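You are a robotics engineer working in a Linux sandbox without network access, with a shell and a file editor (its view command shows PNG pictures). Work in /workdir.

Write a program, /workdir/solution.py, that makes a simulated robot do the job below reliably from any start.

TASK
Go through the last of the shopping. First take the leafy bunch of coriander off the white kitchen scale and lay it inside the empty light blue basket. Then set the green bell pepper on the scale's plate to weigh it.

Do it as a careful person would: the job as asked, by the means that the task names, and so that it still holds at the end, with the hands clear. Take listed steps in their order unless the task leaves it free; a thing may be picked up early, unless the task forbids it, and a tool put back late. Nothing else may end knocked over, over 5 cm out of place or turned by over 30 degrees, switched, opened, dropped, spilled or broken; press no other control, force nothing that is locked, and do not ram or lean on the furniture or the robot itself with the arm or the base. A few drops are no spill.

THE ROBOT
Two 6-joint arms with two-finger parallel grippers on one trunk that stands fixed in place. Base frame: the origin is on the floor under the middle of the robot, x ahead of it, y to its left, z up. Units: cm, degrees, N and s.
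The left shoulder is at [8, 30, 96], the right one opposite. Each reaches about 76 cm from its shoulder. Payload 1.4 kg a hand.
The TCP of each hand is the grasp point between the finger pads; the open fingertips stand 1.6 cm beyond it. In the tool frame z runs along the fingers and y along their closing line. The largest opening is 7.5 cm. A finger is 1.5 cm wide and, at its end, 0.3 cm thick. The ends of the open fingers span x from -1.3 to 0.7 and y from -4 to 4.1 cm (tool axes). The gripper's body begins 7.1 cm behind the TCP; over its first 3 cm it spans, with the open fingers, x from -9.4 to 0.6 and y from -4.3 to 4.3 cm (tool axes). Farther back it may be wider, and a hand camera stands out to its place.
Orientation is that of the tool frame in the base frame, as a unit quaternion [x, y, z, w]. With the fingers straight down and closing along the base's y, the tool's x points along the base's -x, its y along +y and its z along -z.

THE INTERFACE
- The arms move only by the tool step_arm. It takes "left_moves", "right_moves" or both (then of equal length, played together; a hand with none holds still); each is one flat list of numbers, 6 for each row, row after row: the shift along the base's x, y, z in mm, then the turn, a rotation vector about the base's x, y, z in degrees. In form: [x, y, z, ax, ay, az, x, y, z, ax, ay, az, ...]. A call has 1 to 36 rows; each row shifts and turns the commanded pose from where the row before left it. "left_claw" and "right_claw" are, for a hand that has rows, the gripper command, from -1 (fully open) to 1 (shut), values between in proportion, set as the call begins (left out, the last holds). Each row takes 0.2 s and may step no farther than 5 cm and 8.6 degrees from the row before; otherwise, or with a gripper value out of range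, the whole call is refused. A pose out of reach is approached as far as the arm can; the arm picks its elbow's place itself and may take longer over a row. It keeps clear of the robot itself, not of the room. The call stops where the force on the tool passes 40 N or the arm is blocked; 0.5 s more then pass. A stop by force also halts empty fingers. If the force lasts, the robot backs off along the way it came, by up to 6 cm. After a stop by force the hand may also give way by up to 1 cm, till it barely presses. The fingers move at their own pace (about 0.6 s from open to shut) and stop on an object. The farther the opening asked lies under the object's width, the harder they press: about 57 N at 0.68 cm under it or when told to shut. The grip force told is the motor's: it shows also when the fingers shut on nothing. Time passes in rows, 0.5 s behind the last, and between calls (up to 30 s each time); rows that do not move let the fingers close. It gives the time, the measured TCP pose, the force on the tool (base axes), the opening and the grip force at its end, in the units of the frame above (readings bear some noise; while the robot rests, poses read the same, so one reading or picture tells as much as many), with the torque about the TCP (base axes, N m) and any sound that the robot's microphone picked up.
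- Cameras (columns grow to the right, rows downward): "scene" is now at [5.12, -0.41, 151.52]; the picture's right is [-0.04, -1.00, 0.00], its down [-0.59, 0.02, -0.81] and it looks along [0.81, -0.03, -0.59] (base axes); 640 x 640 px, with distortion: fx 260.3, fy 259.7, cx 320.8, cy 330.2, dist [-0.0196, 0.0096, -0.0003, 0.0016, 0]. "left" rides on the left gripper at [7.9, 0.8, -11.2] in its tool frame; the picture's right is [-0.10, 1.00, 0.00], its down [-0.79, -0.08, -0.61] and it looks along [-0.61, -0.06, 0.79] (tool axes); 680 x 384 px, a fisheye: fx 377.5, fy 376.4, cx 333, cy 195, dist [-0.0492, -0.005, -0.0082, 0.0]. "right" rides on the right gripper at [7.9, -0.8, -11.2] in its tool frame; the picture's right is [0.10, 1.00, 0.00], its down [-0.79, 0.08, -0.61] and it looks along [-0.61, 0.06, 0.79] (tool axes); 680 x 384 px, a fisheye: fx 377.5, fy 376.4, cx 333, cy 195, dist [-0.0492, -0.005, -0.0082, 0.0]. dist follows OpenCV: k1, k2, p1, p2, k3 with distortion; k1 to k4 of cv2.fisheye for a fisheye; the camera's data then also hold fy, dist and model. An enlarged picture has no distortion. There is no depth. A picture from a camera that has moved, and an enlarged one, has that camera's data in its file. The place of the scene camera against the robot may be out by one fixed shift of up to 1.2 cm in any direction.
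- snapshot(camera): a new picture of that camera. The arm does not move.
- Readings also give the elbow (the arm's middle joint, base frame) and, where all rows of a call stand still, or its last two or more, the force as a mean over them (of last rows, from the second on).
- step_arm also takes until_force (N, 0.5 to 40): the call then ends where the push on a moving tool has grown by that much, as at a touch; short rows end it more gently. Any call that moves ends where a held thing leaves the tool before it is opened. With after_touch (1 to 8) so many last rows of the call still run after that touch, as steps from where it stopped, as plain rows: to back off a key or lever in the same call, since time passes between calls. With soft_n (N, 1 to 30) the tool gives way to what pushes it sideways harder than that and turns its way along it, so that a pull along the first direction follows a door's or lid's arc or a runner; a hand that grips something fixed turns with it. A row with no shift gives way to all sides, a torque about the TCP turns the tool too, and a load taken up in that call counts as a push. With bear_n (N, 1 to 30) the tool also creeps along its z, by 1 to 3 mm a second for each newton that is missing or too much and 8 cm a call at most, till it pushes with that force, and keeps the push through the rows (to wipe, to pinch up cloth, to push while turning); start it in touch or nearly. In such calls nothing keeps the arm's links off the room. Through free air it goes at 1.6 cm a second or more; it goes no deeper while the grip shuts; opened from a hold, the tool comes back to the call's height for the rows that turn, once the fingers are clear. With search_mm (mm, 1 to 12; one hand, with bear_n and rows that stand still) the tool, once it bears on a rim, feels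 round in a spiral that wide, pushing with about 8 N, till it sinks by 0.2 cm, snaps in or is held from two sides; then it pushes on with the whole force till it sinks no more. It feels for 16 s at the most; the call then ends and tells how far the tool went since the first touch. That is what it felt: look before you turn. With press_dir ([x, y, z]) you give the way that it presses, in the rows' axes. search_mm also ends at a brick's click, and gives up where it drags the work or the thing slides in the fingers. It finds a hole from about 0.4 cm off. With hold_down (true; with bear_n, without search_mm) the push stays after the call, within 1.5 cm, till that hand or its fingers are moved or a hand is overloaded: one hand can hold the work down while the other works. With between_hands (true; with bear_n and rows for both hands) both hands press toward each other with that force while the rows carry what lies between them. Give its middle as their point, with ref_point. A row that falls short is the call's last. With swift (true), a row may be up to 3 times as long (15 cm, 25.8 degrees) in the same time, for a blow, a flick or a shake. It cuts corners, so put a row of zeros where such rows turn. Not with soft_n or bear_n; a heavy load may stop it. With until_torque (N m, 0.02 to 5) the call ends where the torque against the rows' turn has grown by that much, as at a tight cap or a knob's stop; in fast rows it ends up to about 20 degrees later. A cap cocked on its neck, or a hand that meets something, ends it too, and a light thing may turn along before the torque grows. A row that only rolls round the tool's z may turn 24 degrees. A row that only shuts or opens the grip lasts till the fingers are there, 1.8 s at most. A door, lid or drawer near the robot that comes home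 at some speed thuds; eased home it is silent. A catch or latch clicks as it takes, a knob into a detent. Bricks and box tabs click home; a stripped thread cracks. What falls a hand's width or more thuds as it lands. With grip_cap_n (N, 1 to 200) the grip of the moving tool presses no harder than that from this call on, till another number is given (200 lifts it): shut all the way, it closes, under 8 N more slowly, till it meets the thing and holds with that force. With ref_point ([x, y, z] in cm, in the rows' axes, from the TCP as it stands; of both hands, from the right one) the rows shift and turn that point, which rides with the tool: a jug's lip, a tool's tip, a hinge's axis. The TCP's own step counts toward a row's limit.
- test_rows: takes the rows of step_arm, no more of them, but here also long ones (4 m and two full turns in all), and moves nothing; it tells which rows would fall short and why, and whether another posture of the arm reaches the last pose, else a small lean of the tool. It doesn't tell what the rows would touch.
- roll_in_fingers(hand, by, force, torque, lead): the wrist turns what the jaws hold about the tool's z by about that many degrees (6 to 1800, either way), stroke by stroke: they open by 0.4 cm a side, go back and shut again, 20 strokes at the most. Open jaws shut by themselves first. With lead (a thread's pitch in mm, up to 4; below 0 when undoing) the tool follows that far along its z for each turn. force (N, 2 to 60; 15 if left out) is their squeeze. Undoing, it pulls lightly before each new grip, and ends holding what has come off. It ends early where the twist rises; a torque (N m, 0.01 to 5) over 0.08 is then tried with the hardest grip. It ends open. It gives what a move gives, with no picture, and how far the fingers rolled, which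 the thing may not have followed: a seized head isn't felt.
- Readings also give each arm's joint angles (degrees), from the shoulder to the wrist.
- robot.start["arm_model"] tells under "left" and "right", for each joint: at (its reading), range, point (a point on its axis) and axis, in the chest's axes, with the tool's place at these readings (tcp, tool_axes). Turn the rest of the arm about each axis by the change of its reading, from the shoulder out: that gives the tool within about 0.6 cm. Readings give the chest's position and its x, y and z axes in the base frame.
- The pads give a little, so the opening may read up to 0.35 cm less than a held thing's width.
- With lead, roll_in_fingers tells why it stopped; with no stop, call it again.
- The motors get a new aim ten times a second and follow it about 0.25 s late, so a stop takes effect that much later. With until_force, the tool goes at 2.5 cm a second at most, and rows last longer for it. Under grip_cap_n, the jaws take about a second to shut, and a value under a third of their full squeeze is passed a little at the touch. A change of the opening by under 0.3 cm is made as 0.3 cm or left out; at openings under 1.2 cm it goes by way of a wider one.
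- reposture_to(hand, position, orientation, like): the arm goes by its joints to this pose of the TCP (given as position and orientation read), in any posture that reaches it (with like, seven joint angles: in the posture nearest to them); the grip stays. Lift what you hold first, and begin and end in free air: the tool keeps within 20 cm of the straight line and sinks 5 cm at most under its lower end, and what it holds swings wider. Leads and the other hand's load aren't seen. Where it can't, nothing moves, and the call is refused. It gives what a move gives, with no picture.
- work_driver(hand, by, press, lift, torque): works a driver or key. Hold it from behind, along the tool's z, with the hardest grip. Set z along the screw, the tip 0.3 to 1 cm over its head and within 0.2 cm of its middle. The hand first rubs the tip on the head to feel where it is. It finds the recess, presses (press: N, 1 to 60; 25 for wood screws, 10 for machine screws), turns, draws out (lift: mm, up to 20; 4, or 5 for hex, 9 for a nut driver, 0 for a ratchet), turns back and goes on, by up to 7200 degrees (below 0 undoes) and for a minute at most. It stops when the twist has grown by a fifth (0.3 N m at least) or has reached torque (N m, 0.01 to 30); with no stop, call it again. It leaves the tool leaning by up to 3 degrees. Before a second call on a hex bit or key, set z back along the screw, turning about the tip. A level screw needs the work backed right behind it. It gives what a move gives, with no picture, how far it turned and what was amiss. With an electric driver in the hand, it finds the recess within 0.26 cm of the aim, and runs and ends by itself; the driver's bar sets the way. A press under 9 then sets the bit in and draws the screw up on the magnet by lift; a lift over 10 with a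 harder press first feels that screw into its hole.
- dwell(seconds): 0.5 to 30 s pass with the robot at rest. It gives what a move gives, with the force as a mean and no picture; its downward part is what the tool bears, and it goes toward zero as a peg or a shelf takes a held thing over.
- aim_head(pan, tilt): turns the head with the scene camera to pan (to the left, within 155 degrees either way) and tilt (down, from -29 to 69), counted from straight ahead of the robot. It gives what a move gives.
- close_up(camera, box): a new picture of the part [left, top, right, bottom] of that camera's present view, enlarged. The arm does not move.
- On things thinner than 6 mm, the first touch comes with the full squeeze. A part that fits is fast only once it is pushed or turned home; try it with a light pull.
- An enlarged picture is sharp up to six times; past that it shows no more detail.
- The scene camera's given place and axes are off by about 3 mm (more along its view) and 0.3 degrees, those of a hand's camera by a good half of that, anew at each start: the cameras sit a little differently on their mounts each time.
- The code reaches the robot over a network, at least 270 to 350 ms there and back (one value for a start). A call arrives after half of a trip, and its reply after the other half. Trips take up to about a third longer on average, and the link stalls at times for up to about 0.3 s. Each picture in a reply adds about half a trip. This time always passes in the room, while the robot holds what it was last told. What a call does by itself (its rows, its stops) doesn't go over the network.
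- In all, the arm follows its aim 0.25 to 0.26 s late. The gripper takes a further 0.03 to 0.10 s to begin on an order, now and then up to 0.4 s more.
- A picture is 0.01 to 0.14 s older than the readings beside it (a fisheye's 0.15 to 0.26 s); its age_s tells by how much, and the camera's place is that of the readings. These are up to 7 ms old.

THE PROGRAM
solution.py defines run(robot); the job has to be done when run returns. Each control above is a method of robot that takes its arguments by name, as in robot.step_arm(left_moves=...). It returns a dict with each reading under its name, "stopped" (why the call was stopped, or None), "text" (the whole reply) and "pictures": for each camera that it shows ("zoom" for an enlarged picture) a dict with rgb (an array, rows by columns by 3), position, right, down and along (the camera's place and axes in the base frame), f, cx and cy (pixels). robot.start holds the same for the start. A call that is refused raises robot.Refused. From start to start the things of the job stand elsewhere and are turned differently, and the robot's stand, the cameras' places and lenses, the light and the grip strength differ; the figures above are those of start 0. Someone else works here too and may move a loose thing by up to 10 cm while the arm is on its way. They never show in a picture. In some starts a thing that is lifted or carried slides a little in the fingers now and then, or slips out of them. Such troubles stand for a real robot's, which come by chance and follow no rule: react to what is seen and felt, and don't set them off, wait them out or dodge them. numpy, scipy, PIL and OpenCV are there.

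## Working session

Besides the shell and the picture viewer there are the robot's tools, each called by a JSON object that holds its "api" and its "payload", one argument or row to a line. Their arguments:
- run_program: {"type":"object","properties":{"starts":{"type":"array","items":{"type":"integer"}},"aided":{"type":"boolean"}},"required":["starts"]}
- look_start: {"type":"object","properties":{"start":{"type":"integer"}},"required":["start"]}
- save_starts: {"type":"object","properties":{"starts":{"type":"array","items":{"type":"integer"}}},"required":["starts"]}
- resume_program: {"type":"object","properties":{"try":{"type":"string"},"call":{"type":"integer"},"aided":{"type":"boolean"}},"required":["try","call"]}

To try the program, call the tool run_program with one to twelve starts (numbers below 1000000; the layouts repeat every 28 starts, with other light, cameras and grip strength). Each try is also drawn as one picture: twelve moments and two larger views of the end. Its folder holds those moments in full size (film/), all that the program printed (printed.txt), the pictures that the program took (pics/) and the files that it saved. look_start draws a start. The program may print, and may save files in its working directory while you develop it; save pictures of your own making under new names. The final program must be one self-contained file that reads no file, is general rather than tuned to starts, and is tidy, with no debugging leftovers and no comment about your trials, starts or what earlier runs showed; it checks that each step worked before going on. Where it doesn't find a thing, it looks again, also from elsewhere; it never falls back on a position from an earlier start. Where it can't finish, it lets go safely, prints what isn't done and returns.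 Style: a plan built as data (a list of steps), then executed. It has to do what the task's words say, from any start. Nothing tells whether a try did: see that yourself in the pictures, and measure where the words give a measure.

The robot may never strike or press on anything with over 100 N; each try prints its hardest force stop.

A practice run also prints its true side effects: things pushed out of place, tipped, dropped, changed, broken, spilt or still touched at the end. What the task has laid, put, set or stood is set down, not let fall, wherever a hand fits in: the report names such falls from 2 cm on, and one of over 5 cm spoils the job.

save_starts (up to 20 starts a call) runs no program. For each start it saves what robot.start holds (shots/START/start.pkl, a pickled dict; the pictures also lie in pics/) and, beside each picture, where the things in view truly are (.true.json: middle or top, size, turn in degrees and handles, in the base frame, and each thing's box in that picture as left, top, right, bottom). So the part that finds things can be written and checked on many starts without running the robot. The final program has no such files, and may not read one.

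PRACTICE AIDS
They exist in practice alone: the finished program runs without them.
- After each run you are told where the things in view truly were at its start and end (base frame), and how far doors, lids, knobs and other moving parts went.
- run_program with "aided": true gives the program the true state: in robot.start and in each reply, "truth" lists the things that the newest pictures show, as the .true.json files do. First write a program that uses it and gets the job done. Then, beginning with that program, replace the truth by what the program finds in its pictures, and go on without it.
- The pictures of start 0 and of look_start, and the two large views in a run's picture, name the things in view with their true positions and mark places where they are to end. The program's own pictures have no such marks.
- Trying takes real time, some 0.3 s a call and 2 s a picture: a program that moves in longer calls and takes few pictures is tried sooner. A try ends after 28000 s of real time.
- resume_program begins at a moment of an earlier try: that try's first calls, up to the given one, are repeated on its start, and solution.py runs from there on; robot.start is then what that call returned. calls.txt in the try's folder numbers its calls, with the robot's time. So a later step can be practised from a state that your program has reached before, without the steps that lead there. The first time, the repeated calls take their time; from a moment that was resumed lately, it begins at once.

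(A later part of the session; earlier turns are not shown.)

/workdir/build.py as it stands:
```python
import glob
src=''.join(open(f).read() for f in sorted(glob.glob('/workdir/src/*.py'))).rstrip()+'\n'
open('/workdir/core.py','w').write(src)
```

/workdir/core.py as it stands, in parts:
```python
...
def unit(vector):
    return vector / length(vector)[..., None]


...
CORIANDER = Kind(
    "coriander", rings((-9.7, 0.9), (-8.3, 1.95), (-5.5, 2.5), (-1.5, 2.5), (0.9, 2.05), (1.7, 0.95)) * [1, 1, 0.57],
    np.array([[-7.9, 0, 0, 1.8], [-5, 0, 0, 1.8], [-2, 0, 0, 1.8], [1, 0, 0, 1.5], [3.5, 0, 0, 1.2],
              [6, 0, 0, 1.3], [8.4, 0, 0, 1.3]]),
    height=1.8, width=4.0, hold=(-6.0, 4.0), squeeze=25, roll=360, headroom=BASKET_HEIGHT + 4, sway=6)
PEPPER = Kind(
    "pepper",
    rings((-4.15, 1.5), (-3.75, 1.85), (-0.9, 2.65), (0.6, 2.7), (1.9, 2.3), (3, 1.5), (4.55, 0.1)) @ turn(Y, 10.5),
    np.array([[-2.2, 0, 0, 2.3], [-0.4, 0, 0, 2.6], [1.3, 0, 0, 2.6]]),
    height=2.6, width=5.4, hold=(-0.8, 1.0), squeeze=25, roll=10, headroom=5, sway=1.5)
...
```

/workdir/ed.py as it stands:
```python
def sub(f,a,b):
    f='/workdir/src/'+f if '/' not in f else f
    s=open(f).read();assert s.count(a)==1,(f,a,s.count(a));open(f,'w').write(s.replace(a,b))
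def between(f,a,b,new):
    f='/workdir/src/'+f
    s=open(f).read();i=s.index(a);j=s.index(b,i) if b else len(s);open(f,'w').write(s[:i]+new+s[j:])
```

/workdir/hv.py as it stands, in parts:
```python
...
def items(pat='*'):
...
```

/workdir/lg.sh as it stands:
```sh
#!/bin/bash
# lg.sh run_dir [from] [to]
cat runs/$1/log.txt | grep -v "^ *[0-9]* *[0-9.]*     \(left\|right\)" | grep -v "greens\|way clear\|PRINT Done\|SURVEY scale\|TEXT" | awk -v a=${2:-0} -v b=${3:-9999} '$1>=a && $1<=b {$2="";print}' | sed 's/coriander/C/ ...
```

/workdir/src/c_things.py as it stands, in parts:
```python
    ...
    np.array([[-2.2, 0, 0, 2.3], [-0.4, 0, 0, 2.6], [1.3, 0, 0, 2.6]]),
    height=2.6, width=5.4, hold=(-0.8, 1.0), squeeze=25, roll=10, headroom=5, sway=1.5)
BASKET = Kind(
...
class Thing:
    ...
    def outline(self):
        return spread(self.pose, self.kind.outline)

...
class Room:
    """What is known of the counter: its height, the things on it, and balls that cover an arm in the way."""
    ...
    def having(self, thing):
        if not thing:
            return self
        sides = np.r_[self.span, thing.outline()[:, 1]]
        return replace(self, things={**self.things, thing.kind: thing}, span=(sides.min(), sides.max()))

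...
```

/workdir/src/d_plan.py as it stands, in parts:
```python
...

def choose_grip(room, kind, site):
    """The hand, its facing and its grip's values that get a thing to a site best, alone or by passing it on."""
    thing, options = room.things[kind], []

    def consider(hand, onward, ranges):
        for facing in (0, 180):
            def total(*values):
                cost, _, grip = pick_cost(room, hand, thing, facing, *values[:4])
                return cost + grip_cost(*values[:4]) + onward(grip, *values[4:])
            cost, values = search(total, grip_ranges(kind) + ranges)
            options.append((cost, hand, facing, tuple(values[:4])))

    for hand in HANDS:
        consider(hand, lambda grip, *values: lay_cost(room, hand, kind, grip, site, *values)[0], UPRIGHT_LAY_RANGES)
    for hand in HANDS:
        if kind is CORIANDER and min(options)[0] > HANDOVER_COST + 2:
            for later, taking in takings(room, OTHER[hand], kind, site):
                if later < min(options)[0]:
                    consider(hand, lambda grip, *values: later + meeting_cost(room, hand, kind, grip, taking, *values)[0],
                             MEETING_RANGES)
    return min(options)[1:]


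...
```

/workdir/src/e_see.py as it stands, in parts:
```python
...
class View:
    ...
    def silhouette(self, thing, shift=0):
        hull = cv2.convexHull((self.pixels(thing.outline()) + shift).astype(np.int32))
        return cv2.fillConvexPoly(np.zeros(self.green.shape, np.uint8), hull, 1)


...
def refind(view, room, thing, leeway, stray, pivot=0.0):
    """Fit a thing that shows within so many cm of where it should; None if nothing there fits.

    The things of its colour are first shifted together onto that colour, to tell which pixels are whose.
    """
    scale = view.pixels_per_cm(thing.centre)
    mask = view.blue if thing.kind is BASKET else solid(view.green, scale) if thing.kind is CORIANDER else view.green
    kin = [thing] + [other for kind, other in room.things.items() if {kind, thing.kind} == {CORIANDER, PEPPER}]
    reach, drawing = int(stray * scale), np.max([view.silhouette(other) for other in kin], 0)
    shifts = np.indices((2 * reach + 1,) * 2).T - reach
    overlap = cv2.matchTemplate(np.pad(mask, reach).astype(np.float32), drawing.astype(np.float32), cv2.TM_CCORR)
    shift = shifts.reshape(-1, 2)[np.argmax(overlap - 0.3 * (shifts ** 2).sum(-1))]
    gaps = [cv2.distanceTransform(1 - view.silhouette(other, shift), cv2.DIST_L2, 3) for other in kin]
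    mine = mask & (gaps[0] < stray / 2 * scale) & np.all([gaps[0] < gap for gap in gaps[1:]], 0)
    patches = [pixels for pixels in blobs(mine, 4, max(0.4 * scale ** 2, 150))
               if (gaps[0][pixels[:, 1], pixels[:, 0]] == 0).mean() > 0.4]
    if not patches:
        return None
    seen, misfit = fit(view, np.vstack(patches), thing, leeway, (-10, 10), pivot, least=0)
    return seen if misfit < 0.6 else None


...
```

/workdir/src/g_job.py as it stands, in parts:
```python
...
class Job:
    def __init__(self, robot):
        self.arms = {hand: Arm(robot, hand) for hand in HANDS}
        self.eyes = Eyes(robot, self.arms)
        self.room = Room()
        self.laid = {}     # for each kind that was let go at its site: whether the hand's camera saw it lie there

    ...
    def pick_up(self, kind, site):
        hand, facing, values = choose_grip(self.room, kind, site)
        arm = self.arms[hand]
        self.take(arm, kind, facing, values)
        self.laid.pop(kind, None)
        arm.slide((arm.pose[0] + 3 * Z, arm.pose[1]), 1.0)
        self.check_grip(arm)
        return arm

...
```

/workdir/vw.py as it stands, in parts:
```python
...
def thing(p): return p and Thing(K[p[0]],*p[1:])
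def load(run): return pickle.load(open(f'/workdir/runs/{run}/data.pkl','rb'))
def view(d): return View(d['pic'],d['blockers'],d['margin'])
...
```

View /workdir/view/a.png

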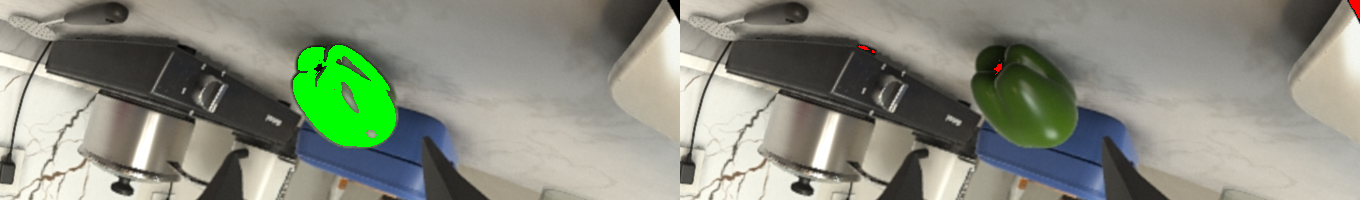

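```bash
cd /workdir && python3 - <<'E'
from vw import *
D={d['n']:d for d in load('012_start38')}
d=D[66];v=view(d)
for t in d['things']:
    t=thing(t)
    if t.kind is CORIANDER: print(v.silhouette(t).mean(), unit(t.outline()-v.origin)@v.axes[2])
E
python3 - <<'E'
from ed import *
sub('src/e_see.py',"""    kin = [thing] + [other for kind, other in room.things.items() if {kind, thing.kind} == {CORIANDER, PEPPER}]
""","""    kin = [thing] + [other for kind, other in room.things.items() if {kind, thing.kind} == {CORIANDER, PEPPER}
                     and (unit(other.outline() - view.origin) @ view.axes[2]).min() > 0.25]
""")
sub('src/d_plan.py','''def choose_grip(room, kind, site):
    """The hand, its facing and its grip's values that get a thing to a site best, alone or by passing it on."""''','''def choose_grip(room, kind, site, tried=()):
    """The hand, its facing and its grip's values that get a thing to a site best, alone or by passing it on.

    A hand and facing grow dearer with each time that they are listed as tried.
    """''')
sub('src/d_plan.py',"options.append((cost, hand, facing, tuple(values[:4])))","options.append((cost + tried.count((kind, hand, facing)) ** 3, hand, facing, tuple(values[:4])))")
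sub('src/g_job.py',"""        hand, facing, values = choose_grip(self.room, kind, site)
""","""        hand, facing, values = choose_grip(self.room, kind, site, self.tried)
        self.tried.append((kind, hand, facing))
""")
sub('src/g_job.py',"""        self.laid = {} ""","""        self.tried = []    # the picks so far
        self.laid = {} """)
E
python3 build.py; python3 - <<'E'
from vw import *
for d in load('012_start38'):
    if d['n']>60 and d['tag']=='refind':
        room=Room()
        for t in d['things']: room=room.having(thing(t))
        s=refind(view(d),room,thing(d['guess']),d['leeway'],d['stray'],d['pivot']);print(d['n'],s and (s.centre.round(1),round(s.yaw)))
E
for r in 40 69 47; do echo; echo == $r; ./lg.sh 012_start$r | grep -v "SURVEY\|MEET None\|settled"; done
```

```text
0.09974341299019608 [-0.9947738  -0.99513578 -0.99563876 -0.99619138 -0.99669798 -0.99707993
 -0.9972882  -0.99730518 -0.99713923 -0.99681734 -0.99638016 -0.9958805
 -0.995383   -0.99496096 -0.9946869  -0.99461696 -0.99435135 -0.99519061
 -0.99627213 -0.99735967 -0.99823627 -0.99876751 -0.99891893 -0.99873146
 -0.99827912 -0.99763467 -0.99685771 -0.99600583 -0.9951581  -0.99443229
 -0.99397665 -0.99392823 -0.99584334 -0.99695988 -0.99811428 -0.99901622
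 -0.99945897 -0.99939061 -0.99890413 -0.99816967 -0.99735649 -0.99658151
 -0.99589793 -0.99531949 -0.99486412 -0.9945919  -0.99460867 -0.99501865
 -0.99649984 -0.99760818 -0.99823827 -0.99819983 -0.99746633 -0.99619453
 -0.99466431 -0.99318197 -0.99199689 -0.99125753 -0.99100814 -0.99121514
 -0.99180752 -0.99271201 -0.99386273 -0.99517483 -0.9940279  -0.99489454
 -0.99507702 -0.99449986 -0.99325085 -0.99156453 -0.98975505 -0.98813385
 -0.98694541 -0.98633539 -0.9863484  -0.98694506 -0.9880269  -0.9894576
 -0.99107203 -0.99267272 -0.99095738 -0.99132079 -0.99132923 -0.99097307
 -0.9903079  -0.98944489 -0.98852758 -0.98770283 -0.98709466 -0.9867867
 -0.98681461 -0.9871667  -0.98778981 -0.98859741 -0.98947839 -0.99030716]
66 (array([71.5, 45.3, 89. ]), 105)
81 (array([71.5, 45.3, 89.1]), 105)
96 (array([71.5, 45.3, 89.1]), 105)
111 (array([71.5, 45.3, 89.1]), 105)
126 (array([71.5, 45.3, 89.1]), 105)
141 (array([71.5, 45.3, 89.1]), 105)
156 (array([71.5, 45.3, 89.1]), 104)
171 (array([71.5, 45.3, 89.1]), 105)

== 40
14  GRIP left 0 [13.29 -39.25 6.52 -3.82] 41s
18  glance C [61.05 23.59 89.6] -89 ERR [1.05 0.09 0.1] 1.0 zs 3.7 m 0.20
19  peer left C [59.91 23.68 89.15] 275 ERR [-0.09 0.18 -0.35] 4.7 zs 3.7 m 0.15
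21  peer left C [60.05 23.61 89.24] 274 ERR [0.05 0.11 -0.26] 3.6 zs 3.7 m 0.14
26  peer left C [60.27 23.6 89.25] 274 ERR [0.27 0.1 -0.25] 3.9 zs 3.7 m 0.09
31  held left C [60.72 23.25 91.51] -74 ERR [-0.08 -0.05 -0.29] -1.5 zs 3.8 m 0.14 along -4.4
31  LAY 37.5 [-0.15 -0.18 -0.36 -14.92 -9.4]
31  MEET (array([52.86, 9.93, 110.2]), 0, array([0. , -39.84, 86.46, 4.])) 10s
35  held left C [57.32 11.02 110.48] 12 p1 ERR [2.02 0.32 -1.92] 5.4 zs 5.7 m 0.10 along -4.6
38  peer right C [54.17 10.16 113.04] 7 p-1 ERR [-1.13 -0.54 0.64] -0.2 zs 5.7 m 0.30
40  peer right C [54.31 9.89 113.51] 7 p-1 ERR [-0.99 -0.81 1.11] -0.2 zs 5.7 m 0.08
43  peer right C [54.15 10.11 113.54] 7 p-1 ERR [-1.05 -0.59 1.14] -0.2 zs 5.7 m 0.14
50  held right C [54.2 10.59 113.53] 4 p-4 ERR [-1. -0.21 1.63] -2.1 zs 5.3 m 0.08 along 4.2
50  LAY 5.5 [0.22 0.36 -0.69 -158.46 -5.41]
52  held right C [65.23 -4.47 105.54] -11 p-17 ERR [-0.57 0.13 1.54] -3.6 zs 10.0 m 0.07 along 4.1
54  glance basket [63.37 -10.87 86.] -18 ERR [1.27 0.03 -0.] 0.6 m 0.30
56  LOAD C [64.99 -4.88 105.45] -12 p-13 ERR [-0.81 -0.28 1.45] -4.9 zs 9.9 m 0.16 | read C [65.23 -4.43 105.58] -12 p-16 ERR [-0.57 0.17 1.58] -4.8 zs 9.9
56  LAY 5.2 [0.21 0.27 -0.7 -158.54 -4.86]
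61  touched [68.82 -9.79 89.44]
64  MOVED blue basket [0.9 -1.4 -1.]
64  peer right C [65.49 -10.25 89.33] -6 ERR [0.69 0.15 1.23] -0.4 zs 4.1 m 0.15
93  GRIP left 0 [-1.87 -33.5 12.36 -0.8] 3s
97  glance None m inf
98  peer left P [61.45 51.54 87.3] 10 ERR [-0.65 -0.96 -1.3] -0.8 m 0.09
100  peer left P [61.86 51.8 87.4] 10 ERR [-0.24 -0.7 -1.2] -0.8 m 0.08
105  peer left P [62.1 52.03 87.28] 10 ERR [-0. -0.47 -1.32] -0.8 m 0.19
112  held left P [62.11 51.82 89.09] 9 p2 ERR [0.51 -0.58 -1.01] -2.3 m 0.36 along -1.3
112  LAY 0.0 [0.01 0. -0.13 -0.24 0.13]
114  held left P [62.43 22.4 92.23] -23 p1 ERR [0.53 -0.1 -1.67] -0.2 m 0.32 along -2.4
116  glance scale [58.67 21.33 86.] 0 ERR [0.67 0.33 0.] 0.0 m 0.32
118  LOAD P [62.51 23.26 92.33] -23 p1 ERR [0.61 0.76 -1.57] -0.3 m 0.03 | read P [62.5 22.55 92.26] -23 p1 ERR [0.6 0.05 -1.64] -0.3
118  LAY 0.1 [0.01 0.01 -0.21 -0.17 0.52]
124  touched [58.7 21.81 89.63]
127  peer left P [60.15 20.27 88.69] -42 ERR [0.15 -0.03 -1.71] -0.7 m 0.15

== 69
12  GRIP left 0 [9.13 -37.48 5.97 -4.13] 43s
16  glance C [60.43 11.7 89.6] 271 ERR [0.43 -0. 0.1] 1.4 zs 3.7 m 0.20
17  peer left C [60.49 12.04 88.87] 274 ERR [0.49 0.34 -0.63] 4.5 zs 3.7 m 0.13
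19  peer left C [59.23 12.73 87.96] 274 ERR [-0.77 1.03 -1.54] 4.0 zs 3.7 m 0.21
24  peer left C [59.11 11.52 88.74] 278 ERR [-0.59 0.12 -0.76] -6.6 zs 3.7 m 0.31
31  held left C [59.54 11.47 90.98] -72 ERR [0.34 0.17 -0.52] 0.7 zs 3.8 m 0.11 along -4.5
31  LAY 56.7 [0.01 1. -0.49 -77.8 9.56]
31  MEET (array([53.36, 6.46, 110.34]), 0, array([0. , -42.74, 85.77, 4.])) 12s
35  held left C [57.81 7.07 110.39] 12 p1 ERR [2.21 0.37 -1.61] 3.9 zs 6.1 m 0.12 along -4.5
38  peer right C [55.96 6.83 110.82] 6 p-1 ERR [0.36 0.13 -1.18] -1.7 zs 6.2 m 0.21
40  peer right C [56.24 6.41 111.42] 6 p-1 ERR [0.64 -0.29 -0.58] -1.7 zs 6.2 m 0.13
43  peer right C [56.2 6.67 111.48] 6 p-1 ERR [0.7 -0.03 -0.52] -1.7 zs 6.2 m 0.27
50  held right C [56.23 6.84 111.53] 6 p-3 ERR [0.73 0.14 -0.27] -2.4 zs 6.1 m 0.10 along 4.3
50  LAY 5.9 [0.29 0.32 -0.73 -158.26 -5.11]
52  held right C [66.25 -7.91 106.07] -1 p-19 ERR [0.55 -0.01 -0.33] -2.4 zs 11.3 m 0.10 along 4.3
54  glance basket [64.58 -14.49 86.] -12 ERR [0.58 -0.19 0.] -0.7 m 0.27
56  LOAD C [66.31 -8.22 106.37] -4 p-21 ERR [0.61 -0.32 -0.03] -5.0 zs 11.3 m 0.22 | read C [66.24 -7.9 106.08] -3 p-18 ERR [0.54 0. -0.32] -3.5 zs 11.3
56  LAY 7.4 [0.31 0.29 -0.72 -159.06 -7.51]
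62  touched [69.69 -12.63 88.5]
65  MOVED blue basket [-0.4 -0.4 0.]
65  peer right C [65.75 -13.42 87.83] 4 ERR [0.75 -0.02 -0.27] -6.3 zs 4.1 m 0.14
94  GRIP left 0 [-1.17 -44.84 -14.95 -0.8] 2s
98  glance None m 1.23
99  peer left P [69.8 39.63 87.79] 55 ERR [-0.3 -0.07 -0.81] -1.9 m 0.13
101  peer left P [69.82 39.49 87.57] 55 ERR [-0.28 -0.21 -1.03] -1.8 m 0.13
104  peer left P [70.31 39.54 87.57] 55 ERR [0.21 -0.16 -1.03] -1.8 m 0.17
109  held left P [70.7 39.84 88.77] 55 p2 ERR [1.4 0.14 -0.93] -2.3 m 0.28 along -1.6
109  LAY 0.0 [0. -0. -0.03 -0.03 0.03]
111  held left P [61.81 10.45 91.98] -2 p1 ERR [1.01 -0.05 -1.42] -3.9 m 0.17 along -2.1
113  glance scale [58. 9.33 86.] 0 ERR [0. 0.13 0.] 0.0 m 0.17
115  LOAD P [61.96 10.71 91.97] -2 p1 ERR [1.16 0.21 -1.43] -2.9 m 0.06 | read P [61.81 10.63 91.93] -2 p1 ERR [1.01 0.13 -1.47] -2.9
115  LAY 0.0 [0. -0. -0.03 -0. -0.01]
121  touched [58.21 9.54 89.88]
124  peer left P [60.11 9.62 88.69] -6 ERR [0.81 0.42 -1.71] -3.6 m 0.15

== 47
14  GRIP left 180 [14.4 30.9 -2.78 -4.79] 40s
18  glance None m 0.26
19  peer left C [60.16 12.73 89.77] 270 ERR [0.16 -0.67 0.27] -0.3 zs 3.7 m 0.11
21  peer left C [60.09 12.93 89.93] 269 ERR [0.09 -0.47 0.43] -0.8 zs 3.7 m 0.10
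24  peer left C [60.04 12.65 90.03] 269 ERR [0.04 -0.75 0.53] -0.7 zs 3.7 m 0.12
30  held left C [61.26 12.25 93.5] -76 p-2 ERR [0.16 -0.45 0.5] -1.3 zs 3.7 m 0.18 along -5.6
30  LAY 47.6 [-0.5 -0.24 0.89 88.54 12.52]
30  MEET (array([55.59, -1.8 , 113.99]), 0, array([0. , -3.09, 41.58, 0.5])) 10s
34  held left C [57.14 -7.65 112.75] -79 p14 ERR [0.54 -0.95 -1.45] -5.5 zs 7.5 m 0.15 along -6.2
37  peer right C [57.17 -6.7 113.33] -78 p12 ERR [0.67 -0. -0.87] -4.6 zs 7.4 m 0.24
39  peer right C [56.92 -7.17 113.64] -77 p12 ERR [0.42 -0.47 -0.56] -4.0 zs 7.4 m 0.34
42  peer right C [56.82 -7.25 113.74] -77 p11 ERR [0.32 -0.55 -0.46] -3.9 zs 7.4 m 0.36
51  held right C [56.16 -7.41 113.81] -74 p11 ERR [0.16 -0.41 -0.19] 3.4 zs 8.5 m 0.37 along 0.7
51  LAY 5.5 [-0. 0. 0.5 87.82 -2.31]
53  held right C [57.13 -23.97 104.89] -89 p1 ERR [-0.07 -0.57 -0.11] 3.3 zs 5.6 m 0.35 along 0.9
55  glance basket [53.72 -29.44 86.] 89 ERR [2.22 -0.34 0.] -0.1 m 0.09
57  LOAD C [58.51 -23.4 105.34] -89 ERR [1.31 0.1 0.84] 2.8 zs 5.6 m 0.20 | read C [57.23 -23.97 104.93] -91 p2 ERR [0.03 -0.47 0.43] 1.1 zs 5.6
57  LAY 6.0 [0.04 -0.12 0.54 85.86 -4.39]
60  touched [52.79 -31.05 88.21]
63  MOVED blue basket [0.6 0. -1.]
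63  peer right C [52.64 -29.22 89.42] -89 ERR [-0.46 0.38 1.02] 0.8 zs 4.3 m 0.16
80  GRIP left 180 [-3.97 -15.33 -18.85 1.] 3s
84  glance None m inf
85  peer left P [61.33 39.58 87.98] -75 ERR [0.13 -0.12 -0.62] -1.2 m 0.09
87  peer left P [61.09 39.72 87.92] -75 ERR [-0.11 0.02 -0.68] -1.3 m 0.16
90  peer left P [61.33 39.73 87.79] -75 ERR [0.13 0.03 -0.81] -1.4 m 0.21
97  held left P [61.45 39.98 90.55] -80 p-1 ERR [0.35 0.28 -0.95] -5.7 m 0.19 along 1.6
97  LAY 0.1 [-0.03 0.01 -0.71 2.23 1.16]
99  held left P [61.72 14.12 93.54] -136 p1 ERR [0.22 -0.08 -0.76] 0.2 m 0.34 along 1.3
101  glance scale [59.33 11.67 86.] 0 ERR [1.33 0.77 0.] 0.0 m 0.34
103  LOAD P [62.72 13.55 93.77] -136 p1 ERR [1.22 -0.65 -0.53] -0.0 m 0.03 | read P [61.76 14.07 93.57] -136 p1 ERR [0.26 -0.13 -0.73] -0.0
103  LAY 0.0 [-0.01 0. -0.73 0.63 0.32]
107  touched [59.57 11.68 90.28]
110  peer left P [60.74 12.21 89.44] -147 ERR [0.14 0.11 -0.96] 1.5 m 0.15
```

```bash
cd /workdir && sed -i 's/hold=(-0.8, 1.0)/hold=(-0.3, 0.8)/' src/c_things.py && python3 build.py && cat > ev.sh <<'E'
#!/bin/bash
# short account of runs
for d in runs/$1*; do echo "== $d $(grep -c . $d/log.txt)"; grep "GRIP\|MOVED\|Setback\|Stopped\|TEXT\|touched\|MEET (" $d/log.txt | grep -v "green chilli" | awk '{$2="";print}' | cut -c1-${W:-150} | sed 's/array//g'; done
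E
chmod +x ev.sh
```

```text
(no output)
```

{"api": "run_program", "payload": {
  "starts": [66,48,50,52,53,45,54,55],
  "aided": true
}}

```text
start 66: the program ran to its end; ended at 213 s after 99 calls; force stops 0; side effects: none; picture: runs/013_start66/film.png
truly, at the start (base frame, cm): coriander bunch middle [50.0, 29.3, 89.5], turned -90.0 degrees; blue basket top [49.5, -10.0, 86.4], turned 33.0 degrees; green pepper middle [71.0, 45.2, 88.6], turned 107.0 degrees; kitchen scale pan top [49.8, 26.8, 87.8], turned -90.0 degrees; kitchen scale tare button middle [39.4, 21.3, 87.9], slid to -0.0 (shut 0.0, open 0.2); left basket handle middle [40.8, -15.7, 98.6], turned to -0.0 degrees (shut 0.0, open 100.0); kitchen scale middle [48.0, 26.8, 86.9], turned -90.0 degrees; blue basket middle [49.5, -10.0, 92.5], turned 33.0 degrees; green bean middle [67.7, -41.7, 94.5], turned -103.0 degrees; top left unit drawer middle [53.8, 43.5, 73.5], slid to 0.0 (shut 0.0, open 47.5); green bean middle [72.0, -37.4, 91.9], turned -132.0 degrees; right basket handle middle [58.2, -4.3, 98.6], turned to -0.0 degrees (shut 0.0, open 100.0); green bean middle [69.7, -45.2, 93.9], turned -37.0 degrees; green bean middle [72.3, -37.9, 93.7], turned -132.0 degrees; green bean middle [72.7, -36.4, 93.4], turned -138.0 degrees; green bean middle [73.2, -34.7, 93.3], turned -158.0 degrees
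truly, at the end (base frame, cm): coriander bunch middle [52.0, -12.5, 88.1], turned 43.0 degrees; blue basket top [49.4, -9.9, 86.4], turned 33.0 degrees; green pepper middle [49.9, 28.4, 90.4], turned 26.0 degrees; kitchen scale pan top [49.8, 26.8, 87.8], turned -90.0 degrees; measuring jug middle [48.0, 72.0, 93.2], turned 110.0 degrees; kitchen scale tare button middle [39.4, 21.3, 87.9], slid to -0.0 (shut 0.0, open 0.2); left basket handle middle [40.8, -15.6, 98.6], turned to -0.0 degrees (shut 0.0, open 100.0); kitchen scale middle [48.0, 26.8, 86.9], turned -90.0 degrees
truly, parts that move: kitchen scale tare button slides from 0 (shut) to 2 (open) mm: -0 at the start, -0 to -0 on the way, -0 at the end; left basket handle turns from 0 (shut) to 100 (open) degrees: -0 at the start, -0 to -0 on the way, -0 at the end; top left unit drawer slides from 0 (shut) to 475 (open) mm: 0 at the start, 0 to 0 on the way, 0 at the end; right basket handle turns from 0 (shut) to 100 (open) degrees: -0 at the start, -0 to -0 on the way, -0 at the end; second left unit drawer slides from 0 (shut) to 475 (open) mm: 0 at the start, 0 to 0 on the way, 0 at the end; freezer box lid turns from 0 (shut) to 105 (open) degrees: -0 at the start, -0 to -0 on the way, -0 at the end; ceramic hot plate heat dial turns from 210 (shut) to 0 (open) degrees: 210 at the start, 210 to 210 on the way, 210 at the end
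Done: raise the hands out of the head camera's way.
Done: lay the coriander in the basket.
Done: set the pepper on the scale's plate.

start 48: the program ran to its end; ended at 296 s after 129 calls; force stops 0; side effects: none; picture: runs/013_start48/film.png
truly, at the start (base frame, cm): coriander bunch middle [60.0, 20.9, 89.5], turned -90.0 degrees; blue basket top [57.6, -11.3, 86.4], turned -11.0 degrees; green pepper middle [66.8, 52.3, 88.6], turned 143.0 degrees; kitchen scale pan top [59.8, 18.4, 87.8], turned -90.0 degrees; kitchen scale tare button middle [49.4, 12.9, 87.9], slid to -0.0 (shut 0.0, open 0.2); kitchen scale middle [58.0, 18.4, 86.9], turned -90.0 degrees; left basket handle middle [47.4, -9.2, 98.6], turned to -0.0 degrees (shut 0.0, open 100.0); blue basket middle [57.6, -11.3, 92.5], turned -11.0 degrees; top left unit drawer middle [63.8, 43.5, 73.5], slid to 0.0 (shut 0.0, open 47.5); right basket handle middle [67.8, -13.4, 98.6], turned to -0.0 degrees (shut 0.0, open 100.0); green bean middle [77.7, -39.7, 93.5], turned -107.0 degrees; second left unit drawer middle [63.8, 43.5, 60.1], slid to 0.0 (shut 0.0, open 47.5); green bean middle [77.7, -41.7, 94.5], turned -103.0 degrees; green bean middle [78.2, -42.7, 93.3], turned -99.0 degrees; green bean middle [82.0, -37.4, 91.9], turned -132.0 degrees; green bean middle [79.7, -45.2, 93.9], turned -37.0 degrees
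truly, at the end (base frame, cm): coriander bunch middle [59.9, -11.2, 88.1], turned 7.0 degrees; blue basket top [58.7, -11.8, 86.4], turned -14.0 degrees; green pepper middle [60.6, 17.6, 90.4], turned 139.0 degrees; kitchen scale pan top [59.8, 18.4, 87.8], turned -90.0 degrees
truly, parts that move: kitchen scale tare button slides from 0 (shut) to 2 (open) mm: -0 at the start, -0 to -0 on the way, -0 at the end; left basket handle turns from 0 (shut) to 100 (open) degrees: -0 at the start, -0 to -0 on the way, -0 at the end; top left unit drawer slides from 0 (shut) to 475 (open) mm: 0 at the start, 0 to 0 on the way, 0 at the end; right basket handle turns from 0 (shut) to 100 (open) degrees: -0 at the start, -0 to -0 on the way, -0 at the end; second left unit drawer slides from 0 (shut) to 475 (open) mm: 0 at the start, 0 to 0 on the way, 0 at the end; right middle cupboard door turns from 0 (shut) to 108 (open) degrees: 0 at the start, 0 to 0 on the way, 0 at the end; freezer box lid turns from 0 (shut) to 105 (open) degrees: -0 at the start, -0 to -0 on the way, -0 at the end; ceramic hot plate heat dial turns from 210 (shut) to 0 (open) degrees: 210 at the start, 210 to 210 on the way, 210 at the end
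Done: raise the hands out of the head camera's way.
Done: lay the coriander in the basket.
Done: set the pepper on the scale's plate.

start 50: the program ran to its end; ended at 299 s after 129 calls; force stops 0; side effects: none; picture: runs/013_start50/film.png
truly, at the start (base frame, cm): coriander bunch middle [60.0, 15.1, 89.5], turned -90.0 degrees; blue basket top [65.3, -14.4, 86.4], turned -141.0 degrees; green pepper middle [67.2, 40.2, 88.6], turned -135.0 degrees; kitchen scale pan top [59.8, 12.6, 87.8], turned -90.0 degrees; right basket handle middle [57.3, -21.0, 98.6], turned to -0.0 degrees (shut 0.0, open 100.0); kitchen scale tare button middle [49.4, 7.1, 87.9], slid to -0.0 (shut 0.0, open 0.2); kitchen scale middle [58.0, 12.6, 86.9], turned -90.0 degrees; top left unit drawer middle [63.8, 33.5, 73.5], slid to 0.0 (shut 0.0, open 47.5); blue basket middle [65.3, -14.4, 92.5], turned -141.0 degrees; measuring jug middle [58.0, 62.0, 93.2], turned 110.0 degrees; second left unit drawer middle [63.8, 33.5, 60.1], slid to 0.0 (shut 0.0, open 47.5); left basket handle middle [73.3, -7.8, 98.6], turned to -0.0 degrees (shut 0.0, open 100.0); left middle cupboard door middle [43.9, -16.7, 48.5], turned to 0.0 degrees (shut 0.0, open 108.0); green bean middle [77.7, -49.7, 93.5], turned -107.0 degrees; green bean middle [77.7, -51.7, 94.5], turned -103.0 degrees; green bean middle [78.2, -52.7, 93.3], turned -99.0 degrees
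truly, at the end (base frame, cm): coriander bunch middle [67.7, -17.1, 88.1], turned 36.0 degrees; blue basket top [64.7, -14.9, 86.4], turned -141.0 degrees; green pepper middle [60.6, 12.5, 90.4], turned 167.0 degrees; kitchen scale pan top [59.8, 12.6, 87.8], turned -90.0 degrees; measuring jug middle [58.0, 62.0, 93.2], turned 110.0 degrees
truly, parts that move: right basket handle turns from 0 (shut) to 100 (open) degrees: -0 at the start, -0 to -0 on the way, -0 at the end; kitchen scale tare button slides from 0 (shut) to 2 (open) mm: -0 at the start, -0 to -0 on the way, -0 at the end; top left unit drawer slides from 0 (shut) to 475 (open) mm: 0 at the start, 0 to 0 on the way, 0 at the end; second left unit drawer slides from 0 (shut) to 475 (open) mm: 0 at the start, 0 to 0 on the way, 0 at the end; left basket handle turns from 0 (shut) to 100 (open) degrees: -0 at the start, -0 to -0 on the way, -0 at the end; left middle cupboard door turns from 0 (shut) to 108 (open) degrees: 0 at the start, 0 to 0 on the way, 0 at the end; freezer box lid turns from 0 (shut) to 105 (open) degrees: -0 at the start, -0 to -0 on the way, -0 at the end; ceramic hot plate heat dial turns from 210 (shut) to 0 (open) degrees: 210 at the start, 210 to 210 on the way, 210 at the end
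Done: raise the hands out of the head camera's way.
Done: lay the coriander in the basket.
Done: set the pepper on the scale's plate.

start 52: the program ran to its end; ended at 293 s after 121 calls; force stops 0; side effects: none; picture: runs/013_start52/film.png
truly, at the start (base frame, cm): coriander bunch middle [55.0, 27.5, 89.5], turned -90.0 degrees; blue basket top [58.0, -13.9, 86.4], turned 179.0 degrees; green pepper middle [66.9, 46.2, 88.6], turned -55.0 degrees; kitchen scale pan top [54.8, 25.0, 87.8], turned -90.0 degrees; kitchen scale tare button middle [44.4, 19.5, 87.9], slid to -0.0 (shut 0.0, open 0.2); kitchen scale middle [53.0, 25.0, 86.9], turned -90.0 degrees; right basket handle middle [47.6, -13.8, 98.6], turned to -0.0 degrees (shut 0.0, open 100.0); blue basket middle [58.0, -13.9, 92.5], turned 179.0 degrees; top left unit drawer middle [58.8, 43.5, 73.5], slid to 0.0 (shut 0.0, open 47.5); left basket handle middle [68.4, -14.0, 98.6], turned to -0.0 degrees (shut 0.0, open 100.0); green bean middle [72.7, -39.7, 93.5], turned -107.0 degrees; green bean middle [72.7, -41.7, 94.5], turned -103.0 degrees; green bean middle [73.2, -42.7, 93.3], turned -99.0 degrees; second left unit drawer middle [58.8, 43.5, 60.1], slid to 0.0 (shut 0.0, open 47.5); green bean middle [77.0, -37.4, 91.9], turned -132.0 degrees; green bean middle [74.7, -45.2, 93.9], turned -37.0 degrees
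truly, at the end (base frame, cm): coriander bunch middle [61.0, -18.2, 88.2], turned -151.0 degrees; blue basket top [59.6, -17.8, 86.4], turned -172.0 degrees; green pepper middle [55.1, 23.7, 90.4], turned -53.0 degrees; kitchen scale pan top [54.8, 25.0, 87.8], turned -90.0 degrees; measuring jug middle [53.0, 72.0, 93.2], turned 110.0 degrees
truly, parts that move: kitchen scale tare button slides from 0 (shut) to 2 (open) mm: -0 at the start, -0 to -0 on the way, -0 at the end; right basket handle turns from 0 (shut) to 100 (open) degrees: -0 at the start, -0 to -0 on the way, -0 at the end; top left unit drawer slides from 0 (shut) to 475 (open) mm: 0 at the start, 0 to 0 on the way, 0 at the end; left basket handle turns from 0 (shut) to 100 (open) degrees: -0 at the start, -0 to -0 on the way, -0 at the end; second left unit drawer slides from 0 (shut) to 475 (open) mm: 0 at the start, 0 to 0 on the way, 0 at the end; freezer box lid turns from 0 (shut) to 105 (open) degrees: -0 at the start, -0 to -0 on the way, -0 at the end; ceramic hot plate heat dial turns from 210 (shut) to 0 (open) degrees: 210 at the start, 210 to 210 on the way, 210 at the end; third left unit drawer slides from 0 (shut) to 475 (open) mm: 0 at the start, 0 to 0 on the way, 0 at the end
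Done: raise the hands out of the head camera's way.
Done: lay the coriander in the basket.
Done: set the pepper on the scale's plate.

start 53: the program ran to its end; ended at 296 s after 134 calls; force stops 0; side effects: none; picture: runs/013_start53/film.png
truly, at the start (base frame, cm): coriander bunch middle [55.0, 15.7, 89.5], turned -90.0 degrees; blue basket top [58.1, -10.3, 86.4], turned 6.0 degrees; green pepper middle [65.3, 30.1, 88.6], turned 42.0 degrees; kitchen scale pan top [54.8, 13.2, 87.8], turned -90.0 degrees; kitchen scale middle [53.0, 13.2, 86.9], turned -90.0 degrees; kitchen scale tare button middle [44.4, 7.7, 87.9], slid to -0.0 (shut 0.0, open 0.2); left basket handle middle [47.8, -11.4, 98.6], turned to -0.0 degrees (shut 0.0, open 100.0); top left unit drawer middle [58.8, 33.5, 73.5], slid to 0.0 (shut 0.0, open 47.5); blue basket middle [58.1, -10.3, 92.5], turned 6.0 degrees; measuring jug middle [53.0, 62.0, 93.2], turned 110.0 degrees; second left unit drawer middle [58.8, 33.5, 60.1], slid to 0.0 (shut 0.0, open 47.5); right basket handle middle [68.4, -9.2, 98.6], turned to -0.0 degrees (shut 0.0, open 100.0); green bean middle [72.7, -51.7, 94.5], turned -103.0 degrees; green bean middle [78.2, -44.7, 93.3], turned -158.0 degrees; green bean middle [77.7, -46.4, 93.4], turned -138.0 degrees; green bean middle [77.3, -47.9, 93.7], turned -132.0 degrees
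truly, at the end (base frame, cm): coriander bunch middle [60.8, -12.3, 88.1], turned 21.0 degrees; blue basket top [59.7, -12.5, 86.4], turned -3.0 degrees; green pepper middle [56.2, 14.3, 90.4], turned -17.0 degrees; kitchen scale pan top [54.8, 13.2, 87.8], turned -90.0 degrees; measuring jug middle [53.0, 62.0, 93.2], turned 110.0 degrees
truly, parts that move: kitchen scale tare button slides from 0 (shut) to 2 (open) mm: -0 at the start, -0 to -0 on the way, -0 at the end; left basket handle turns from 0 (shut) to 100 (open) degrees: -0 at the start, -0 to -0 on the way, -0 at the end; top left unit drawer slides from 0 (shut) to 475 (open) mm: 0 at the start, 0 to 0 on the way, 0 at the end; second left unit drawer slides from 0 (shut) to 475 (open) mm: 0 at the start, 0 to 0 on the way, 0 at the end; right basket handle turns from 0 (shut) to 100 (open) degrees: -0 at the start, -0 to -0 on the way, -0 at the end; left middle cupboard door turns from 0 (shut) to 108 (open) degrees: 0 at the start, 0 to 0 on the way, 0 at the end; freezer box lid turns from 0 (shut) to 105 (open) degrees: -0 at the start, -0 to -0 on the way, -0 at the end; ceramic hot plate heat dial turns from 210 (shut) to 0 (open) degrees: 210 at the start, 210 to 210 on the way, 210 at the end
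Done: raise the hands out of the head camera's way.
Done: lay the coriander in the basket.
Done: set the pepper on the scale's plate.

start 45: the program ran to its end; ended at 237 s after 101 calls; force stops 0; side effects: none; picture: runs/013_start45/film.png
truly, at the start (base frame, cm): coriander bunch middle [55.0, 27.0, 89.5], turned -90.0 degrees; blue basket top [59.5, -5.2, 86.4], turned 112.0 degrees; green pepper middle [55.1, 46.8, 88.6], turned -173.0 degrees; kitchen scale pan top [54.8, 24.5, 87.8], turned -90.0 degrees; kitchen scale tare button middle [44.4, 19.0, 87.9], slid to -0.0 (shut 0.0, open 0.2); kitchen scale middle [53.0, 24.5, 86.9], turned -90.0 degrees; top left unit drawer middle [58.8, 43.5, 73.5], slid to 0.0 (shut 0.0, open 47.5); left basket handle middle [63.4, -14.8, 98.6], turned to -0.0 degrees (shut 0.0, open 100.0); right basket handle middle [55.6, 4.4, 98.6], turned to -0.0 degrees (shut 0.0, open 100.0); blue basket middle [59.5, -5.2, 92.5], turned 112.0 degrees; green bean middle [72.7, -39.7, 93.5], turned -107.0 degrees; green bean middle [72.7, -41.7, 94.5], turned -103.0 degrees; green bean middle [73.2, -42.7, 93.3], turned -99.0 degrees; second left unit drawer middle [58.8, 43.5, 60.1], slid to 0.0 (shut 0.0, open 47.5); green bean middle [77.0, -37.4, 91.9], turned -132.0 degrees; green bean middle [74.7, -45.2, 93.9], turned -37.0 degrees
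truly, at the end (base frame, cm): coriander bunch middle [61.1, -5.0, 88.1], turned -52.0 degrees; green pepper middle [55.3, 24.3, 90.4], turned 150.0 degrees; kitchen scale pan top [54.8, 24.5, 87.8], turned -90.0 degrees; measuring jug middle [53.0, 72.0, 93.2], turned 110.0 degrees
truly, parts that move: kitchen scale tare button slides from 0 (shut) to 2 (open) mm: -0 at the start, -0 to -0 on the way, -0 at the end; top left unit drawer slides from 0 (shut) to 475 (open) mm: 0 at the start, 0 to 0 on the way, 0 at the end; left basket handle turns from 0 (shut) to 100 (open) degrees: -0 at the start, -0 to -0 on the way, -0 at the end; right basket handle turns from 0 (shut) to 100 (open) degrees: -0 at the start, -0 to -0 on the way, -0 at the end; second left unit drawer slides from 0 (shut) to 475 (open) mm: 0 at the start, 0 to 0 on the way, 0 at the end; freezer box lid turns from 0 (shut) to 105 (open) degrees: -0 at the start, -0 to -0 on the way, -0 at the end; ceramic hot plate heat dial turns from 210 (shut) to 0 (open) degrees: 210 at the start, 210 to 210 on the way, 210 at the end; third left unit drawer slides from 0 (shut) to 475 (open) mm: 0 at the start, 0 to 0 on the way, 0 at the end
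Done: raise the hands out of the head camera's way.
Done: lay the coriander in the basket.
Done: set the pepper on the scale's plate.

start 54: the program ran to its end; ended at 199 s after 93 calls; force stops 0; side effects: none; picture: runs/013_start54/film.png
truly, at the start (base frame, cm): coriander bunch middle [48.7, 5.5, 89.5], turned -90.0 degrees; blue basket top [45.7, -30.6, 86.4], turned -87.0 degrees; green pepper middle [53.5, 25.2, 88.6], turned 105.0 degrees; kitchen scale pan top [48.5, 3.0, 87.8], turned -90.0 degrees; blue basket middle [45.7, -30.6, 92.5], turned -87.0 degrees; left basket handle middle [45.2, -20.2, 98.6], turned to -0.0 degrees (shut 0.0, open 100.0); right basket handle middle [46.2, -41.0, 98.6], turned to -0.0 degrees (shut 0.0, open 100.0); top left unit drawer middle [58.8, 38.5, 73.5], slid to 0.0 (shut 0.0, open 47.5); kitchen scale tare button middle [38.1, -2.5, 87.9], slid to -0.0 (shut 0.0, open 0.2); kitchen scale middle [46.7, 3.0, 86.9], turned -90.0 degrees; second left unit drawer middle [58.8, 38.5, 60.1], slid to 0.0 (shut 0.0, open 47.5); green bean middle [72.7, -46.7, 94.5], turned -103.0 degrees; measuring jug middle [53.0, 67.0, 93.2], turned 110.0 degrees; green bean middle [77.3, -42.9, 93.7], turned -132.0 degrees; green bean middle [77.7, -41.4, 93.4], turned -138.0 degrees; green bean middle [78.2, -39.7, 93.3], turned -158.0 degrees
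truly, at the end (base frame, cm): coriander bunch middle [47.5, -31.2, 88.1], turned 102.0 degrees; blue basket top [45.7, -30.6, 86.4], turned -87.0 degrees; green pepper middle [49.7, 3.9, 90.4], turned 40.0 degrees; kitchen scale pan top [48.5, 3.0, 87.8], turned -90.0 degrees; right basket handle middle [46.1, -40.9, 98.6], turned to -0.0 degrees (shut 0.0, open 100.0); blue basket middle [45.7, -30.6, 92.5], turned -87.0 degrees; measuring jug middle [53.0, 67.0, 93.2], turned 110.0 degrees; left basket handle middle [45.2, -20.2, 98.6], turned to -0.0 degrees (shut 0.0, open 100.0)
truly, parts that move: left basket handle turns from 0 (shut) to 100 (open) degrees: -0 at the start, -0 to -0 on the way, -0 at the end; right basket handle turns from 0 (shut) to 100 (open) degrees: -0 at the start, -0 to -0 on the way, -0 at the end; top left unit drawer slides from 0 (shut) to 475 (open) mm: 0 at the start, 0 to 0 on the way, 0 at the end; kitchen scale tare button slides from 0 (shut) to 2 (open) mm: -0 at the start, -0 to -0 on the way, -0 at the end; second left unit drawer slides from 0 (shut) to 475 (open) mm: 0 at the start, 0 to 0 on the way, 0 at the end; freezer box lid turns from 0 (shut) to 105 (open) degrees: -0 at the start, -0 to -0 on the way, -0 at the end; third left unit drawer slides from 0 (shut) to 475 (open) mm: 0 at the start, 0 to 0 on the way, 0 at the end
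Done: raise the hands out of the head camera's way.
Done: lay the coriander in the basket.
Done: set the pepper on the scale's plate.

start 55: the program ran to its end; ended at 211 s after 98 calls; force stops 0; side effects: none; picture: runs/013_start55/film.png
truly, at the start (base frame, cm): coriander bunch middle [50.0, 10.4, 89.5], turned -90.0 degrees; green pepper middle [65.2, 22.5, 88.6], turned 114.0 degrees; kitchen scale pan top [49.8, 7.9, 87.8], turned -90.0 degrees; blue basket middle [44.0, -28.0, 92.5], turned 89.0 degrees; left basket handle middle [43.7, -38.4, 98.6], turned to -0.0 degrees (shut 0.0, open 100.0); right basket handle middle [44.3, -17.6, 98.6], turned to -0.0 degrees (shut 0.0, open 100.0); top left unit drawer middle [53.8, 38.5, 73.5], slid to 0.0 (shut 0.0, open 47.5); kitchen scale middle [48.0, 7.9, 86.9], turned -90.0 degrees; kitchen scale tare button middle [39.4, 2.4, 87.9], slid to -0.0 (shut 0.0, open 0.2); second left unit drawer middle [53.8, 38.5, 60.1], slid to 0.0 (shut 0.0, open 47.5); green bean middle [73.2, -39.7, 93.3], turned -158.0 degrees; green bean middle [72.3, -42.9, 93.7], turned -132.0 degrees; green bean middle [73.1, -42.9, 93.9], turned -137.0 degrees; green bean middle [72.0, -45.5, 94.3], turned -146.0 degrees; green bean middle [72.6, -45.5, 94.9], turned -38.0 degrees; green bean middle [72.1, -46.4, 93.9], turned -149.0 degrees
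truly, at the end (base frame, cm): coriander bunch middle [44.5, -27.2, 88.1], turned -114.0 degrees; blue basket top [44.0, -28.0, 86.4], turned 89.0 degrees; green pepper middle [50.0, 8.1, 90.4], turned 84.0 degrees; kitchen scale pan top [49.8, 7.9, 87.8], turned -90.0 degrees; left basket handle middle [43.7, -38.4, 98.6], turned to -0.0 degrees (shut 0.0, open 100.0); measuring jug middle [48.0, 67.0, 93.2], turned 110.0 degrees; blue basket middle [44.0, -28.0, 92.5], turned 89.0 degrees; right basket handle middle [44.2, -17.6, 98.6], turned to -0.0 degrees (shut 0.0, open 100.0)
truly, parts that move: left basket handle turns from 0 (shut) to 100 (open) degrees: -0 at the start, -0 to -0 on the way, -0 at the end; right basket handle turns from 0 (shut) to 100 (open) degrees: -0 at the start, -0 to -0 on the way, -0 at the end; top left unit drawer slides from 0 (shut) to 475 (open) mm: 0 at the start, 0 to 0 on the way, 0 at the end; kitchen scale tare button slides from 0 (shut) to 2 (open) mm: -0 at the start, -0 to -0 on the way, -0 at the end; second left unit drawer slides from 0 (shut) to 475 (open) mm: 0 at the start, 0 to 0 on the way, 0 at the end; ceramic hot plate heat dial turns from 210 (shut) to 0 (open) degrees: 210 at the start, 210 to 210 on the way, 210 at the end; freezer box lid turns from 0 (shut) to 105 (open) degrees: -0 at the start, -0 to -0 on the way, -0 at the end
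Done: raise the hands out of the head camera's way.
Done: lay the coriander in the basket.
Done: set the pepper on the scale's plate.
```

```bash
cd /workdir && ./ev.sh 013 | grep -v "touched" && for r in 52 53; do echo == $r; ./lg.sh 013_start$r 44 66 | grep -v "SURVEY\|MEET None"; done
```

```text
== runs/013_start45 118
12  GRIP left 0 [ 7.67 -47.62 -0.07 4. ] 42s
41  MOVED blue basket [-0.6 0.4 -1. ]
59  GRIP left 180 [ -4.29 -12. 10.77 0.75] 4s
== runs/013_start48 140
14  GRIP left 0 [ 11.62 -39.63 6.33 -3.4 ] 38s
28  MEET (([ 53.29, 9.28, 110.08]), 0, ([ 0. , -32.93, 84.98, 4. ])) 8s
61  MOVED blue basket [ 1.1 -0.5 -3. ]
90  GRIP left 180 [ 17.8 -45.79 18.34 -0.3 ] 3s
== runs/013_start50 141
12  GRIP left 0 [ 8.91 -37.69 5.67 -4.33] 42s
28  MEET (([ 51.71, 10.44, 108.99]), 0, ([ 0. , -45. , 80.55, 4. ])) 30s
62  MOVED blue basket [-0.6 -0.5 0. ]
91  GRIP left 180 [ -1.68 -42.64 -3.13 0.8 ] 3s
== runs/013_start52 148
12  GRIP left 180 [ -3.68 -17.41 -5.29 3.67] 45s
27  MEET (([ 49.58, 17.58, 110.19]), 180, ([ 0. , -33.59, 93.09, -4.98])) 29s
49  MOVED blue basket [ 0.6 -3.5 -351. ]
67  MOVED blue basket [ 1. -0.4 0. ]
84  GRIP left 0 [ 26.19 -42.46 18.53 0.8 ] 3s
== runs/013_start53 147
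12  GRIP left 180 [ 0.31 4.81 -3.34 -3.4 ] 44s
27  MEET (([ 47.63, 6.21, 109.39]), 0, ([ 0. , -35.47, 79.07, 3.89])) 24s
62  MOVED blue basket [ 1.3 -0.1 -2. ]
65  MOVED blue basket [ 0.3 -2.1 -7. ]
95  GRIP left 0 [ -3.27 -41.85 2.08 -0.3 ] 4s
== runs/013_start54 109
12  GRIP right 180 [ -5.63 -39.4 -4.95 -5.41] 15s
56  GRIP left 180 [-0.43 10.24 7.67 -0.3 ] 4s
== runs/013_start55 116
12  GRIP right 180 [-12.62 -45.6 -6.53 -5.3 ] 37s
61  GRIP left 0 [-10.25 3.27 -19.66 0.16] 2s
== runs/013_start66 116
12  GRIP left 180 [ 0.15 -0.73 -6.15 0.21] 14s
58  GRIP left 0 [-30. -52.52 -25.19 -0.07] 3s
== 52
47  held right C [54.21 17.73 112.19] -172 p-6 ERR [0.81 0.53 2.09] 3.6 zs 5.3 m 0.38 along -4.3
47  LAY 2.9 [0.28 0.11 0.78 143.17 3.95]
49  MOVED blue basket [0.6 -3.5 -351.]
49  held right C [63.51 -4.5 106.63] -183 p25 ERR [1.51 1.2 1.73] -8.8 zs 13.4 m 0.37 along -4.0
51  glance basket [60.48 -17.07 86.] 8 ERR [1.88 0.33 0.] 0.2 m 0.10
51  LAY 4.8 [0.31 -0.06 0.77 148.46 7.11]
53  held right C [63.27 -10.84 104.85] -167 p28 ERR [1.37 0.96 1.15] -4.4 zs 13.2 m 0.37 along -4.4
55  glance basket [60.44 -17.18 86.] 10 ERR [1.84 0.32 0.] 0.7 m 0.18
57  LOAD C [62.87 -10.88 104.76] -166 p28 ERR [0.97 1.02 1.06] -3.4 zs 13.2 m 0.17 | read C [63.31 -10.93 104.82] -166 p28 ERR [1.41 0.97 1.12] -3.4 zs 13.2
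57  LAY 4.3 [0.28 0.04 0.73 147.39 7.45]
62  settled [0.17 0.06 0.82] 1.7 deg [11.26 63.87 26.77 51.02 12.37 -7.64]
64  touched [65.94 -15.08 88.76]
== 53
47  held right C [50.43 6.43 109.03] 30 p-7 ERR [-0.97 -0.67 0.83] 3.2 zs 4.4 m 0.25 along 4.2
47  LAY 3.7 [0.35 0.1 -0.8 -164.7 -2.1]
49  held right C [59.95 -3.15 105.81] 21 p-22 ERR [-0.25 -0.45 1.71] 1.9 zs 11.1 m 0.11 along 4.2
51  MOVED green chilli [0.5 -1.4 181.]
51  glance basket [59.14 -10.27 86.] 7 ERR [1.04 0.03 -0.] 0.7 m 0.31
53  LOAD C [59.26 -2.42 105.8] 17 p-19 ERR [-0.94 0.28 1.7] -1.9 zs 11.1 m 0.18 | read C [59.76 -2.86 106.05] 18 p-20 ERR [-0.44 -0.16 1.95] -0.7 zs 11.1
53  LAY 3.3 [0.3 0.14 -0.76 -165.1 -1.9]
58  settled [-0.02 -0.01 -0.4] 0.2 deg [17.34 63.88 31.96 45.75 13.42 -1.96]
59  touched [64.28 -7.89 89.66]
62  MOVED blue basket [1.3 -0.1 -2.]
62  peer right C [61.25 -10.5 89.75] 27 ERR [0.85 -0.2 1.65] 0.5 zs 4.1 m 0.14
65  MOVED blue basket [0.3 -2.1 -7.]
```

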